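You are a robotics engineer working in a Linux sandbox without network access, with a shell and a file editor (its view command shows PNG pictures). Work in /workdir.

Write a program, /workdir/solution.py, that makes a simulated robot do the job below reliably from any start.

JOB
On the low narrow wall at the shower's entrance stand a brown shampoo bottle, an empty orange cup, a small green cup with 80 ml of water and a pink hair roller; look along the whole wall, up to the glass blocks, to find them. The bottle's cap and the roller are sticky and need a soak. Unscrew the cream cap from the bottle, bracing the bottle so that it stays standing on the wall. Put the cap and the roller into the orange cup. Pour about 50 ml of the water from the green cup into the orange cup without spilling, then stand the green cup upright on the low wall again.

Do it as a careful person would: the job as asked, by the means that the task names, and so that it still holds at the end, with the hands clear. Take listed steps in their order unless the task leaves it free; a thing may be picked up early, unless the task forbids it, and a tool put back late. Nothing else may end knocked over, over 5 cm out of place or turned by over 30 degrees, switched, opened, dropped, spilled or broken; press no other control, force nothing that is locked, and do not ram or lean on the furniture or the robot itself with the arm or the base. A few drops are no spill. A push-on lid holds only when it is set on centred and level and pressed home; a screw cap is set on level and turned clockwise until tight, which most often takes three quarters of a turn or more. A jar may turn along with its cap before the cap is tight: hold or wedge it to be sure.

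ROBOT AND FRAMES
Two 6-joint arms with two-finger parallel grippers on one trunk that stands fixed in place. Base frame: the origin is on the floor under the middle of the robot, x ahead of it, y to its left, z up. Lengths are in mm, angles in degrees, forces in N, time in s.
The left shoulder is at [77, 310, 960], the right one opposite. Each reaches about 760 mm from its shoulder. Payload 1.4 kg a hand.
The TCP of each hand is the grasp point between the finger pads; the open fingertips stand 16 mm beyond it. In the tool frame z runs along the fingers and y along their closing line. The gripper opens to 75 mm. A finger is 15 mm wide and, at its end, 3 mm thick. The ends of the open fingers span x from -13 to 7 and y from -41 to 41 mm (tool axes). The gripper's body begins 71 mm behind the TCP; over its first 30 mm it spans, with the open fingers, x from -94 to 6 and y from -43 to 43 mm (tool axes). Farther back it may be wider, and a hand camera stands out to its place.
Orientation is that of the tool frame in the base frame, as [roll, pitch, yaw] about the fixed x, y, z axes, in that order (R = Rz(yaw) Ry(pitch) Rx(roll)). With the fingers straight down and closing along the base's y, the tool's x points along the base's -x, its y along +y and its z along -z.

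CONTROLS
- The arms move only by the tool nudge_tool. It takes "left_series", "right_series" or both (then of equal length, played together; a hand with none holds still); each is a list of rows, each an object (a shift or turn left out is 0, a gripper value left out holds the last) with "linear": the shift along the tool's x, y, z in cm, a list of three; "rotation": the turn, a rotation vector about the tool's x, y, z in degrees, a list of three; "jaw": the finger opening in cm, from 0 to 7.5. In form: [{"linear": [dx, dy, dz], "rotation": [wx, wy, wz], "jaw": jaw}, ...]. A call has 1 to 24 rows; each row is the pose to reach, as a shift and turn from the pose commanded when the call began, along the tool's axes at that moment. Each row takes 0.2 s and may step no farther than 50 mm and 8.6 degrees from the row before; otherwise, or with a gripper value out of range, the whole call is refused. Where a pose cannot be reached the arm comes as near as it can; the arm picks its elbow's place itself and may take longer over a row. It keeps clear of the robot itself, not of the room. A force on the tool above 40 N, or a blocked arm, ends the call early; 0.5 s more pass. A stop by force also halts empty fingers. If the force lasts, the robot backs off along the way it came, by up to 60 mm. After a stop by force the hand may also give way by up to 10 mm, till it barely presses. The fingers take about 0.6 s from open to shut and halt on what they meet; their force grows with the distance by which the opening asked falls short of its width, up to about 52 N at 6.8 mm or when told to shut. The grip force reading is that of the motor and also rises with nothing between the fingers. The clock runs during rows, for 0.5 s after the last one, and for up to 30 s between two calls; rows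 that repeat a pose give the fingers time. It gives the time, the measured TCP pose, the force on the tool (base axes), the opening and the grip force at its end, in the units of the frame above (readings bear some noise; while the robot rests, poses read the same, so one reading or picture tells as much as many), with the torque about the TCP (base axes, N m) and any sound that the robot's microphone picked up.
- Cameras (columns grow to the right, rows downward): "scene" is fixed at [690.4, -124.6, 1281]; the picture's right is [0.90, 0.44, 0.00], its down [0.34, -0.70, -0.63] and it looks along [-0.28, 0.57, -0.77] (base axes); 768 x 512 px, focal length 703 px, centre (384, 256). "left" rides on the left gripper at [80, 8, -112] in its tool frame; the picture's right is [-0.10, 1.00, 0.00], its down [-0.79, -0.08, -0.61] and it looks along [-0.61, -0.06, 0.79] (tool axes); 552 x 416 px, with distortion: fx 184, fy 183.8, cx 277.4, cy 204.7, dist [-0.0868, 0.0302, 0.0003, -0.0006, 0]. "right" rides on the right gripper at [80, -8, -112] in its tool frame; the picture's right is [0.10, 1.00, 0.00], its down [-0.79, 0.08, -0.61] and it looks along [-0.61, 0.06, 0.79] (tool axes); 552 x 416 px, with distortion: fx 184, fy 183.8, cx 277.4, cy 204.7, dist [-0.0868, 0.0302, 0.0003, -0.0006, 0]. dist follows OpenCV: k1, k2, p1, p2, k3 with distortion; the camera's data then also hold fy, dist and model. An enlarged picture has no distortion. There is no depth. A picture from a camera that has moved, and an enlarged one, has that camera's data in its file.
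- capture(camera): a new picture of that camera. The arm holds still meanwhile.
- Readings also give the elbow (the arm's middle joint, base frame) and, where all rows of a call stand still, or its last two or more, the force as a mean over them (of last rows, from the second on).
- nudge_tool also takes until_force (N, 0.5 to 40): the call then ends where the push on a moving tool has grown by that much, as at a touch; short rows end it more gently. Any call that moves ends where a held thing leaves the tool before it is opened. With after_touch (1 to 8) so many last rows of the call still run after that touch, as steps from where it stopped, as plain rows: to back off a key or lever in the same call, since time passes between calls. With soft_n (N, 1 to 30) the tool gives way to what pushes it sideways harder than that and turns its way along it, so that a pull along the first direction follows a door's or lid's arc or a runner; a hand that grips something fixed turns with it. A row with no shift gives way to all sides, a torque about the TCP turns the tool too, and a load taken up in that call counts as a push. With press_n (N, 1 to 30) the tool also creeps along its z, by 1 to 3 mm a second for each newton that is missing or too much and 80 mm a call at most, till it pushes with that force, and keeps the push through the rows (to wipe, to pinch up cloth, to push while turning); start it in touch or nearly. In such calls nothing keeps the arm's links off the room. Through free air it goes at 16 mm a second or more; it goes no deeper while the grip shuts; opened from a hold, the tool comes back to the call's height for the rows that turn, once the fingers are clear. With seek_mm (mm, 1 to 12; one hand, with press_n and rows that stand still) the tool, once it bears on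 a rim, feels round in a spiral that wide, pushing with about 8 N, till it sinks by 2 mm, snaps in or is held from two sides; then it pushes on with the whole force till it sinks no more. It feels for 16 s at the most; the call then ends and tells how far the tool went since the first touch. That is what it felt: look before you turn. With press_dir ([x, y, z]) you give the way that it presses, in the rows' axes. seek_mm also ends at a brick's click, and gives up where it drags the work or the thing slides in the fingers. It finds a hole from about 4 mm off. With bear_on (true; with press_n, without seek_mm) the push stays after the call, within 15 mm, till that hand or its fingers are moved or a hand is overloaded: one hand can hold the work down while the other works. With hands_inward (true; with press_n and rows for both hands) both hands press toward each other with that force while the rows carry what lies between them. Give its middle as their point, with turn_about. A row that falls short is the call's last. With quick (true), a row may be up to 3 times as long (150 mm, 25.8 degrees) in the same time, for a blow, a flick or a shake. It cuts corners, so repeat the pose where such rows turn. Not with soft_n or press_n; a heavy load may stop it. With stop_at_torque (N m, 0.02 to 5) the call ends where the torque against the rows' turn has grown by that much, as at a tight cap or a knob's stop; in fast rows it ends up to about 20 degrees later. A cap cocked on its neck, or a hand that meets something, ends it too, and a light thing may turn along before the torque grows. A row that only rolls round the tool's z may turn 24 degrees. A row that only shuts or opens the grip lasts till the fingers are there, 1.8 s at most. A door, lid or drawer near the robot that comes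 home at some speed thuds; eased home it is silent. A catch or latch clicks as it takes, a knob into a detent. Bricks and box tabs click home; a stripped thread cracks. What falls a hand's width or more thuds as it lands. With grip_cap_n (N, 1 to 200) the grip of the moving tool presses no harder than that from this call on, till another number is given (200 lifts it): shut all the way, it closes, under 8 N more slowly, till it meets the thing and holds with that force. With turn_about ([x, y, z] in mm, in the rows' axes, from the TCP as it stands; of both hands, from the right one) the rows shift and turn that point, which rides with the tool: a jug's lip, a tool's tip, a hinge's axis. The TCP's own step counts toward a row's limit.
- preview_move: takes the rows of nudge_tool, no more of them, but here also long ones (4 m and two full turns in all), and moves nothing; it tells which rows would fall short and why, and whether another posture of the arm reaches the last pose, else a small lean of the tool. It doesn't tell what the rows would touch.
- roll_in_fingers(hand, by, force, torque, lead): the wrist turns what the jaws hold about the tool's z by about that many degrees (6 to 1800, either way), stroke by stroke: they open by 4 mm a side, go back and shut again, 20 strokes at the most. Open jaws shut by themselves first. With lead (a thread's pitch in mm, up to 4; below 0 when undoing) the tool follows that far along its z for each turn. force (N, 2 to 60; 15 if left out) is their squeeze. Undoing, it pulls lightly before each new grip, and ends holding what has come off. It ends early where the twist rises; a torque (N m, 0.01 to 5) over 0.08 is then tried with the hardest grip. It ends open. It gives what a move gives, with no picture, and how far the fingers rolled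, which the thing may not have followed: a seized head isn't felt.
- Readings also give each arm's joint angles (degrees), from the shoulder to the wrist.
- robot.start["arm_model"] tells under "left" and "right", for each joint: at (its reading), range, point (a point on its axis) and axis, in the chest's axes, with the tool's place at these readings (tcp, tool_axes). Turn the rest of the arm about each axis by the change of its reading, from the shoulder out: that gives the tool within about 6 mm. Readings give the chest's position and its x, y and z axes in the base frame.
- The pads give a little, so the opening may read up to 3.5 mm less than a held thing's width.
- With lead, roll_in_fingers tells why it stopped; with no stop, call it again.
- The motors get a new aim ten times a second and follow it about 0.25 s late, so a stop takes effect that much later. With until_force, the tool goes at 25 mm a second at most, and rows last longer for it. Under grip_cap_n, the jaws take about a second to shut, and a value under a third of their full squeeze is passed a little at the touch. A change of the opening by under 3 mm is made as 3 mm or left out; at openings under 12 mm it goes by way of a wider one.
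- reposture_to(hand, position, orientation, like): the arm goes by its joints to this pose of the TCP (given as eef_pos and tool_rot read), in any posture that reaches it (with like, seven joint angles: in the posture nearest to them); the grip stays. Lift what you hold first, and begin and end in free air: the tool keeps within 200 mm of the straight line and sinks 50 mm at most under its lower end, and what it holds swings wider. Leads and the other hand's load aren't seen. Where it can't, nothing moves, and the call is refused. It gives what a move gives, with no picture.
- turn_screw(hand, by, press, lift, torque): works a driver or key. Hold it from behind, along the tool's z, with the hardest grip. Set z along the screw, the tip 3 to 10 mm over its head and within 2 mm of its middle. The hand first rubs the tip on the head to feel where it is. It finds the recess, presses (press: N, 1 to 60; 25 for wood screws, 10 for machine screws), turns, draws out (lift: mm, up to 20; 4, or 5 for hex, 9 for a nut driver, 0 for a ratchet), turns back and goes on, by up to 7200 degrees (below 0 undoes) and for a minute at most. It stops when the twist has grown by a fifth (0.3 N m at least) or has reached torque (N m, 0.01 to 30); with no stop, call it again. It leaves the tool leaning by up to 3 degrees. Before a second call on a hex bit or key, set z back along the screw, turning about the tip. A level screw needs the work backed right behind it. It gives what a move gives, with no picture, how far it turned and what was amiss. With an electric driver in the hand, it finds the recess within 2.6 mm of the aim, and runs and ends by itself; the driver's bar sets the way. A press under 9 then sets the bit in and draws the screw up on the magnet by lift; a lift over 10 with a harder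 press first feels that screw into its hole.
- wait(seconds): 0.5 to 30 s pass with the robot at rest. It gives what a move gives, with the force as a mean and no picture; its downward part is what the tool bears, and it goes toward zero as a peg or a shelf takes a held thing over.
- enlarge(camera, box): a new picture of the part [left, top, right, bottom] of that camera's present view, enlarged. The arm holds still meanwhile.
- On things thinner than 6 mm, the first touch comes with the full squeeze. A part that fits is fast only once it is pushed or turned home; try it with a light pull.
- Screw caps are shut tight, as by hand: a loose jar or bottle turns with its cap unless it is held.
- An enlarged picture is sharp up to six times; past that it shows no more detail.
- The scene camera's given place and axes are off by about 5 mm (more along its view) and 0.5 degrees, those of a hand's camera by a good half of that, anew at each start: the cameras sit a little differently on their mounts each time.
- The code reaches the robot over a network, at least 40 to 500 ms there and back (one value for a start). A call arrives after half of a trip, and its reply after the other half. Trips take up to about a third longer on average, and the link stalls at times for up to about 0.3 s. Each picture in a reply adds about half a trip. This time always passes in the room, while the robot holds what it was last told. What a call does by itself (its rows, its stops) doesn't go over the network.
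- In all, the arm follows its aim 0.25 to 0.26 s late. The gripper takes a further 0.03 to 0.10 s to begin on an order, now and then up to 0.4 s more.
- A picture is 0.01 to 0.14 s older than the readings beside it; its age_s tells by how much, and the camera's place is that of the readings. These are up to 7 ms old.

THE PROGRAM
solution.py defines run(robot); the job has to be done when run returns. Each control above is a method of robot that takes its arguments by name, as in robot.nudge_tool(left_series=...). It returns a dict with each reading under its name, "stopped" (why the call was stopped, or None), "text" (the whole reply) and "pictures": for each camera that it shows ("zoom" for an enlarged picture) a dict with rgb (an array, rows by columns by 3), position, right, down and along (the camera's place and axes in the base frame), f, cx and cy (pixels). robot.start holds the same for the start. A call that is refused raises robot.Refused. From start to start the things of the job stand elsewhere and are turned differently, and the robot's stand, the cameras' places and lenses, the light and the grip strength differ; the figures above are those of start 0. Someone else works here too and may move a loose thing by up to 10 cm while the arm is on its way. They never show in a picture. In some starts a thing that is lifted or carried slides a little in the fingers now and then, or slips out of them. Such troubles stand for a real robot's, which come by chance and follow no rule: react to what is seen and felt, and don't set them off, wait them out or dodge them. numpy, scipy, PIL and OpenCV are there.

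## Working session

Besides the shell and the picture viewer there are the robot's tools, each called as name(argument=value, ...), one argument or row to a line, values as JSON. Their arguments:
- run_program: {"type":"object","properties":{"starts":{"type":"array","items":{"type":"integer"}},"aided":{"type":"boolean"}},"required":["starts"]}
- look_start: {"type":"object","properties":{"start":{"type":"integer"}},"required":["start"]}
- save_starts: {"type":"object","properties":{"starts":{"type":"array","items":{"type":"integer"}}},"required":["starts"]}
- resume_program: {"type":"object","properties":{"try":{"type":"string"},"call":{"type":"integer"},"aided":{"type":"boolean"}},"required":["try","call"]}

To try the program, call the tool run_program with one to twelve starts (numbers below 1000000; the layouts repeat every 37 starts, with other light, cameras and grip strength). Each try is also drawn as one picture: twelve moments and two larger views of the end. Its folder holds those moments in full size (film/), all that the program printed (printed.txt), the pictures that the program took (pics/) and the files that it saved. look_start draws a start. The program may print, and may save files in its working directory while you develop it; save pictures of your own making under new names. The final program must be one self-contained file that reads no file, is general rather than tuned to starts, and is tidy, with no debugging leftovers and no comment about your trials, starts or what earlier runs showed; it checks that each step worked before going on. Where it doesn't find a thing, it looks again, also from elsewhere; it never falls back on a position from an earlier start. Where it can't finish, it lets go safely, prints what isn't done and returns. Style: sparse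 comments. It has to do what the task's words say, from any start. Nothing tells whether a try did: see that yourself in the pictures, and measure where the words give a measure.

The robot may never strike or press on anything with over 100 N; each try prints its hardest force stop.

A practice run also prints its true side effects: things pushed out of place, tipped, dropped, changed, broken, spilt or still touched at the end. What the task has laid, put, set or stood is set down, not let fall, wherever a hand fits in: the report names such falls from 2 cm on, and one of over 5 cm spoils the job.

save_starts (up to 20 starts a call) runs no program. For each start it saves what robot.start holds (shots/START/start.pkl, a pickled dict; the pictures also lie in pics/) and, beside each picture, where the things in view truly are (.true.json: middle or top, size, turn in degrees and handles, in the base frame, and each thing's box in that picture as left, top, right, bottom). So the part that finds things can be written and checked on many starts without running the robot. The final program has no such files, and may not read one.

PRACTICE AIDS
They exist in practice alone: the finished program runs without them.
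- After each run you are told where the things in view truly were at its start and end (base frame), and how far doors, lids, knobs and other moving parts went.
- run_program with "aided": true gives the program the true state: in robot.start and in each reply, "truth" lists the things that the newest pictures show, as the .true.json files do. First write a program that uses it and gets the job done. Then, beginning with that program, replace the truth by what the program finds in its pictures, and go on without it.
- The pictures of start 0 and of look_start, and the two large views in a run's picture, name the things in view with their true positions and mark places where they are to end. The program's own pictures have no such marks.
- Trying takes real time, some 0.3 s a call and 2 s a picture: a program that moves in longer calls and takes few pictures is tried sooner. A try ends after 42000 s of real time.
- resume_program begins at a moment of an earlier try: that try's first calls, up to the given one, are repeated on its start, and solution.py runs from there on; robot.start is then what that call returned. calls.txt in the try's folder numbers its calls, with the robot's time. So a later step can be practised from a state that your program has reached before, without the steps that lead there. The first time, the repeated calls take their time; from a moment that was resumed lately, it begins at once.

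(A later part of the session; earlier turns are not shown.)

run_program(
  starts=[52,70,0,17,14,18,20,79,81,84],
  aided=true,
)

```text
start 52: the program ran to its end; ended at 912 s after 618 calls; force stops 0; side effects: none; picture: runs/053_start52/film.png
truly, at the start (base frame, mm): shampoo bottle middle [347.0, 301.0, 521.0], turned 111.0 degrees; shampoo bottle cap middle [347.0, 301.0, 615.0], turned 110.0 degrees; rinsing cup middle [345.0, 128.0, 488.0], turned -125.0 degrees; heated roller middle [354.0, 32.0, 470.0], turned 69.0 degrees; dosing cup middle [350.0, 220.0, 470.0], turned 0.0 degrees; shower ledge top [350.0, 180.0, 440.0], turned 0.0 degrees
truly, at the end (base frame, mm): shampoo bottle middle [354.0, 302.0, 521.0], turned 110.0 degrees; shampoo bottle cap middle [360.0, 124.0, 460.0], turned -21.0 degrees; rinsing cup middle [352.0, 126.0, 488.0], turned -126.0 degrees; heated roller middle [347.0, 128.0, 504.0], turned 85.0 degrees; dosing cup middle [360.0, 201.0, 470.0], turned 8.0 degrees; shower ledge top [350.0, 180.0, 440.0], turned 0.0 degrees; washing machine program dial middle [675.0, -475.0, 776.0], turned to -0.0 degrees (shut 0.0, open 315.0)
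truly, parts that move: washing machine soap drawer slides from 0 (shut) to 200 (open) mm: 0 at the start, 0 to 0 on the way, 0 at the end; washing machine program dial turns from 0 (shut) to 315 (open) degrees: -0 at the start, -0 to -0 on the way, -0 at the end
ml 61.1
ml 12.8
618 Done.

start 70: the program ran to its end; ended at 572 s after 364 calls; force stops 0; side effects: dosing cup tipped; spilled 61 ml or g; shampoo ledge was pushed out of place; rinse cup was pushed out of place; shampoo ledge is still touched; something was spilt; picture: runs/053_start70/film.png
truly, at the start (base frame, mm): shampoo bottle middle [546.0, 77.0, 521.0], turned -134.0 degrees; shampoo bottle cap middle [546.0, 77.0, 615.0], turned -134.0 degrees; rinsing cup middle [406.0, -75.0, 488.0], turned 126.0 degrees; heated roller middle [342.0, -173.0, 470.0], turned 93.0 degrees; dosing cup middle [502.0, -14.0, 470.0], turned -130.0 degrees; shower ledge top [410.0, -84.0, 440.0], turned -45.0 degrees
truly, at the end (base frame, mm): shampoo bottle middle [390.0, -78.0, 524.0], turned 162.0 degrees; shampoo bottle cap middle [442.0, -87.0, 602.0], turned 162.0 degrees; rinsing cup middle [373.0, -151.0, 488.0], turned 120.0 degrees; heated roller middle [332.0, -179.0, 470.0], turned 84.0 degrees; dosing cup middle [526.0, -265.0, 60.0], turned -87.0 degrees; shower ledge top [410.0, -84.0, 440.0], turned -45.0 degrees
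46 Trouble: moved: roller
258 [258 413s cpu0.0] r back_off [455.6 -38.  557.8]
258 Blocked: something holds the right arm back
265 [265 423s cpu0.0] r back_off [444.8 -42.3 554. ]
265 Blocked: something holds the right arm back
272 [272 433s cpu0.0] r back_off [442.7 -52.2 554.2]
272 Blocked: something holds the right arm back
279 [279 443s cpu0.0] r back_off [443.1 -53.9 554.2]
279 Blocked: something holds the right arm back
286 [286 452s cpu0.0] r back_off [443.7 -54.9 554.5]
286 Blocked: something holds the right arm back
293 [293 461s cpu0.0] r back_off [444.8 -56.6 554.9]
293 Blocked: something holds the right arm back
300 [300 470s cpu0.0] r back_off [445.6 -58.  555.2]
300 Blocked: something holds the right arm back
307 [307 480s cpu0.0] r back_off [444.5 -60.5 554.9]
307 Blocked: something holds the right arm back
314 [314 489s cpu0.0] r back_off [443.8 -61.5 555. ]
314 Blocked: something holds the right arm back
321 [321 498s cpu0.0] r back_off [444.  -68.1 555.3]
321 Blocked: something holds the right arm back
328 [328 508s cpu0.0] r back_off [443.8 -71.5 555.5]
328 Blocked: something holds the right arm back
334 [334 517s cpu0.0] r back_off [444.5 -76.1 555.3]
334 Blocked: something holds the right arm back
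340 [340 526s cpu0.0] r back_off [443.6 -80.  551. ]
340 Blocked: something holds the right arm back
346 [346 536s cpu0.0] r back_off [422.2 -81.3 523.5]
346 Blocked: something holds the right arm back
352   !! 352 nudge_tool None ['heard: thud, thud, thud']
352 [352 548s cpu0.0] r back_off [421.6 -91.  545.5]
352 Blocked: something holds the right arm back
358 [358 559s cpu0.0] r back_off [408.9 -93.8 511.2]
358 Blocked: something holds the right arm back
364 [364 572s cpu0.0] r back_off [420.5 -90.6 546.4]
364 Blocked: something holds the right arm back
364 Not done: unscrew the cap and put it into the orange cup; put the roller into the orange cup; pour the water a

start 0: the program ran to its end; ended at 856 s after 570 calls; force stops 0; side effects: none; picture: runs/053_start0/film.png
truly, at the start (base frame, mm): shampoo bottle middle [654.0, 463.0, 521.0], turned -44.0 degrees; shampoo bottle cap middle [654.0, 463.0, 615.0], turned -44.0 degrees; rinsing cup middle [426.0, 214.0, 488.0], turned -45.0 degrees; heated roller middle [363.0, 179.0, 470.0], turned 24.0 degrees; dosing cup middle [513.0, 286.0, 470.0], turned 142.0 degrees; shower ledge top [516.0, 304.0, 440.0], turned -45.0 degrees; washing machine soap drawer middle [475.0, -326.0, 770.0], slid to 0.0 (shut 0.0, open 200.0); washing machine program dial middle [283.0, -389.0, 776.0], turned to -0.0 degrees (shut 0.0, open 315.0)
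truly, at the end (base frame, mm): shampoo bottle middle [660.0, 452.0, 521.0], turned -49.0 degrees; shampoo bottle cap middle [423.0, 178.0, 460.0], turned 137.0 degrees; rinsing cup middle [418.0, 184.0, 488.0], turned -47.0 degrees; heated roller middle [416.0, 190.0, 504.0], turned 31.0 degrees; dosing cup middle [520.0, 300.0, 470.0], turned 137.0 degrees; shower ledge top [516.0, 304.0, 440.0], turned -45.0 degrees; washing machine program dial middle [283.0, -389.0, 776.0], turned to -0.0 degrees (shut 0.0, open 315.0); washing machine soap drawer middle [475.0, -326.0, 770.0], slid to 0.0 (shut 0.0, open 200.0); washing machine power button middle [179.0, -504.0, 760.0], slid to -0.0 (shut 0.0, open 2.0)
truly, parts that move: washing machine soap drawer slides from 0 (shut) to 200 (open) mm: 0 at the start, 0 to 0 on the way, 0 at the end; washing machine program dial turns from 0 (shut) to 315 (open) degrees: -0 at the start, -0 to -0 on the way, -0 at the end; washing machine power button slides from 0 (shut) to 2 (open) mm: -0 at the start, -0 to -0 on the way, -0 at the end; washing machine start button slides from 0 (shut) to 2 (open) mm: -0 at the start, -0 to -0 on the way, -0 at the end
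199 [199 277s cpu0.0] l back_off [614.3 403.2 717.4]
199 Blocked: the left arm was stopped: stopped in row 17 (left hand): the held thing left the tool; the commanded 
ml 60.6
ml 8.5
570 Done.

start 17: the program ran to its end; ended at 853 s after 427 calls; force stops 0; side effects: shampoo ledge tipped; shampoo ledge on the floor; shampoo ledge/cap on the floor; shampoo ledge was pushed out of place; shampoo ledge/cap was dropped, not set down; shampoo ledge was dropped, not set down; picture: runs/053_start17/film.png
truly, at the start (base frame, mm): shampoo bottle middle [628.0, 443.0, 521.0], turned -147.0 degrees; shampoo bottle cap middle [628.0, 443.0, 615.0], turned -147.0 degrees; rinsing cup middle [478.0, 256.0, 488.0], turned -137.0 degrees; heated roller middle [387.0, 164.0, 470.0], turned 106.0 degrees; dosing cup middle [560.0, 327.0, 470.0], turned 125.0 degrees; shower ledge top [516.0, 304.0, 440.0], turned -45.0 degrees; washing machine soap drawer middle [475.0, -326.0, 770.0], slid to 0.0 (shut 0.0, open 200.0)
truly, at the end (base frame, mm): shampoo bottle middle [431.0, 567.0, 20.0], turned -153.0 degrees; shampoo bottle cap middle [390.0, 651.0, 20.0], turned -153.0 degrees; rinsing cup middle [489.0, 266.0, 488.0], turned -137.0 degrees; heated roller middle [387.0, 164.0, 470.0], turned 106.0 degrees; dosing cup middle [560.0, 327.0, 470.0], turned 125.0 degrees; shower ledge top [516.0, 304.0, 440.0], turned -45.0 degrees; washing machine program dial middle [283.0, -389.0, 776.0], turned to -0.0 degrees (shut 0.0, open 315.0); washing machine soap drawer middle [475.0, -326.0, 770.0], slid to 0.0 (shut 0.0, open 200.0)
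truly, parts that move: washing machine soap drawer slides from 0 (shut) to 200 (open) mm: 0 at the start, 0 to 0 on the way, 0 at the end; washing machine program dial turns from 0 (shut) to 315 (open) degrees: -0 at the start, -0 to -0 on the way, -0 at the end; washing machine power button slides from 0 (shut) to 2 (open) mm: -0 at the start, -0 to -0 on the way, -0 at the end
115 [115 173s cpu0.0] l back_off [595.5 407.7 736. ]
115 Blocked: the left arm was stopped: stopped in row 10 (left hand): the held thing left the tool; the commanded 
142 Trouble: not found: bottle
170 Trouble: not found: bottle
198 Trouble: not found: bottle
226 Trouble: not found: bottle
254 Trouble: not found: bottle
282 Trouble: not found: bottle
310 Trouble: not found: bottle
338 Trouble: not found: bottle
366 Trouble: not found: bottle
394 Trouble: not found: bottle
422 Trouble: not found: bottle
427 Not done: unscrew the cap and put it into the orange cup; put the roller into the orange cup; pour the water a

start 14: the program ran to its end; ended at 733 s after 436 calls; force stops 0; side effects: none; picture: runs/053_start14/film.png
truly, at the start (base frame, mm): shampoo bottle middle [369.0, 398.0, 521.0], turned -87.0 degrees; shampoo bottle cap middle [369.0, 398.0, 615.0], turned -87.0 degrees; rinsing cup middle [354.0, 100.0, 488.0], turned 102.0 degrees; heated roller middle [352.0, 26.0, 470.0], turned 1.0 degrees; dosing cup middle [345.0, 196.0, 470.0], turned -174.0 degrees; shower ledge top [350.0, 230.0, 440.0], turned 0.0 degrees
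truly, at the end (base frame, mm): shampoo bottle middle [362.0, 395.0, 521.0], turned -89.0 degrees; shampoo bottle cap middle [346.0, 95.0, 459.0], turned 159.0 degrees; rinsing cup middle [352.0, 100.0, 488.0], turned 101.0 degrees; heated roller middle [356.0, 103.0, 498.0], turned 10.0 degrees; dosing cup middle [357.0, 192.0, 470.0], turned -170.0 degrees; shower ledge top [350.0, 230.0, 440.0], turned 0.0 degrees
truly, parts that move: washing machine program dial turns from 0 (shut) to 315 (open) degrees: -0 at the start, -0 to -0 on the way, -0 at the end; washing machine soap drawer slides from 0 (shut) to 200 (open) mm: 0 at the start, 0 to 0 on the way, 0 at the end; washing machine power button slides from 0 (shut) to 2 (open) mm: -0 at the start, -0 to -0 on the way, -0 at the end
ml 63.1
ml 13.2
436 Done.

start 18: the program ran to its end; ended at 604 s after 387 calls; force stops 0; side effects: none; picture: runs/053_start18/film.png
truly, at the start (base frame, mm): shampoo bottle middle [479.0, -1.0, 521.0], turned -127.0 degrees; shampoo bottle cap middle [479.0, -1.0, 615.0], turned -127.0 degrees; rinsing cup middle [321.0, -165.0, 488.0], turned -126.0 degrees; heated roller middle [252.0, -221.0, 470.0], turned 129.0 degrees; dosing cup middle [412.0, -98.0, 470.0], turned 137.0 degrees; shower ledge top [374.0, -120.0, 440.0], turned -45.0 degrees
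truly, at the end (base frame, mm): shampoo bottle middle [487.0, -6.0, 521.0], turned -128.0 degrees; shampoo bottle cap middle [330.0, -162.0, 456.0], turned 104.0 degrees; rinsing cup middle [322.0, -166.0, 488.0], turned -125.0 degrees; heated roller middle [314.0, -167.0, 497.0], turned 109.0 degrees; dosing cup middle [408.0, -94.0, 470.0], turned 138.0 degrees; shower ledge top [374.0, -120.0, 440.0], turned -45.0 degrees
ml 63.6
ml 12.4
387 Done.

start 20: the program ran to its end; ended at 797 s after 519 calls; force stops 0; side effects: none; picture: runs/053_start20/film.png
truly, at the start (base frame, mm): shampoo bottle middle [535.0, 9.0, 521.0], turned 53.0 degrees; shampoo bottle cap middle [535.0, 9.0, 615.0], turned 52.0 degrees; rinsing cup middle [351.0, -140.0, 488.0], turned 130.0 degrees; heated roller middle [243.0, -235.0, 470.0], turned -151.0 degrees; dosing cup middle [448.0, -59.0, 470.0], turned -173.0 degrees; shower ledge top [374.0, -120.0, 440.0], turned -45.0 degrees
truly, at the end (base frame, mm): shampoo bottle middle [521.0, 15.0, 521.0], turned 57.0 degrees; shampoo bottle cap middle [317.0, -164.0, 458.0], turned 32.0 degrees; rinsing cup middle [325.0, -164.0, 488.0], turned 129.0 degrees; heated roller middle [331.0, -166.0, 497.0], turned -148.0 degrees; dosing cup middle [388.0, -115.0, 470.0], turned -93.0 degrees; shower ledge top [374.0, -120.0, 440.0], turned -45.0 degrees
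truly, parts that move: washing machine soap drawer slides from 0 (shut) to 200 (open) mm: 0 at the start, 0 to 0 on the way, 0 at the end; washing machine program dial turns from 0 (shut) to 315 (open) degrees: -0 at the start, -0 to -0 on the way, -0 at the end
ml 62.6
ml 14.0
519 Done.

start 79: the program ran to its end; ended at 940 s after 591 calls; force stops 0; side effects: none; picture: runs/053_start79/film.png
truly, at the start (base frame, mm): shampoo bottle middle [342.0, 306.0, 521.0], turned -111.0 degrees; shampoo bottle cap middle [342.0, 306.0, 615.0], turned -111.0 degrees; rinsing cup middle [360.0, 100.0, 488.0], turned -170.0 degrees; heated roller middle [335.0, -57.0, 470.0], turned -66.0 degrees; dosing cup middle [362.0, 215.0, 470.0], turned 175.0 degrees; shower ledge top [350.0, 130.0, 440.0], turned 0.0 degrees
truly, at the end (base frame, mm): shampoo bottle middle [344.0, 306.0, 521.0], turned -107.0 degrees; shampoo bottle cap middle [373.0, 90.0, 458.0], turned 159.0 degrees; rinsing cup middle [368.0, 97.0, 488.0], turned -170.0 degrees; heated roller middle [366.0, 102.0, 497.0], turned -62.0 degrees; dosing cup middle [365.0, 174.0, 470.0], turned -147.0 degrees; shower ledge top [350.0, 130.0, 440.0], turned 0.0 degrees; washing machine program dial middle [675.0, -525.0, 776.0], turned to -0.0 degrees (shut 0.0, open 315.0)
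truly, parts that move: washing machine program dial turns from 0 (shut) to 315 (open) degrees: -0 at the start, -0 to -0 on the way, -0 at the end; washing machine soap drawer slides from 0 (shut) to 200 (open) mm: 0 at the start, 0 to 0 on the way, 0 at the end
ml 61.6
ml 10.4
591 Done.

start 81: the program ran to its end; ended at 761 s after 515 calls; force stops 0; side effects: none; picture: runs/053_start81/film.png
truly, at the start (base frame, mm): shampoo bottle middle [345.0, 291.0, 521.0], turned -159.0 degrees; shampoo bottle cap middle [345.0, 291.0, 615.0], turned -159.0 degrees; rinsing cup middle [335.0, 117.0, 488.0], turned -180.0 degrees; heated roller middle [329.0, -98.0, 470.0], turned 76.0 degrees; dosing cup middle [362.0, 201.0, 470.0], turned -72.0 degrees; shower ledge top [350.0, 130.0, 440.0], turned 0.0 degrees
truly, at the end (base frame, mm): shampoo bottle middle [342.0, 304.0, 521.0], turned -159.0 degrees; shampoo bottle cap middle [349.0, 111.0, 458.0], turned 130.0 degrees; rinsing cup middle [348.0, 119.0, 488.0], turned 179.0 degrees; heated roller middle [342.0, 124.0, 497.0], turned 86.0 degrees; dosing cup middle [360.0, 194.0, 470.0], turned -27.0 degrees; shower ledge top [350.0, 130.0, 440.0], turned 0.0 degrees; washing machine soap drawer middle [766.0, -344.0, 770.0], slid to 0.0 (shut 0.0, open 200.0)
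truly, parts that move: washing machine program dial turns from 0 (shut) to 315 (open) degrees: -0 at the start, -0 to -0 on the way, -0 at the end; washing machine soap drawer slides from 0 (shut) to 200 (open) mm: 0 at the start, 0 to 0 on the way, 0 at the end
ml 60.6
ml 10.0
515 Done.

start 84: the program ran to its end; ended at 890 s after 461 calls; force stops 0; side effects: none; picture: runs/053_start84/film.png
truly, at the start (base frame, mm): shampoo bottle middle [353.0, 342.0, 521.0], turned 92.0 degrees; shampoo bottle cap middle [353.0, 342.0, 615.0], turned 92.0 degrees; rinsing cup middle [349.0, 119.0, 488.0], turned 168.0 degrees; heated roller middle [356.0, -48.0, 470.0], turned 82.0 degrees; dosing cup middle [352.0, 236.0, 470.0], turned 83.0 degrees; shower ledge top [350.0, 180.0, 440.0], turned 0.0 degrees
truly, at the end (base frame, mm): shampoo bottle middle [358.0, 340.0, 521.0], turned 95.0 degrees; shampoo bottle cap middle [356.0, 99.0, 458.0], turned 4.0 degrees; rinsing cup middle [361.0, 93.0, 488.0], turned 165.0 degrees; heated roller middle [363.0, 87.0, 497.0], turned 89.0 degrees; dosing cup middle [359.0, 170.0, 470.0], turned 164.0 degrees; shower ledge top [350.0, 180.0, 440.0], turned 0.0 degrees
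truly, parts that move: washing machine program dial turns from 0 (shut) to 315 (open) degrees: -0 at the start, -0 to -0 on the way, -0 at the end; washing machine soap drawer slides from 0 (shut) to 200 (open) mm: 0 at the start, 0 to 0 on the way, 0 at the end
327 Trouble: moved: roller
ml 62.6
ml 13.2
461 Done.
```

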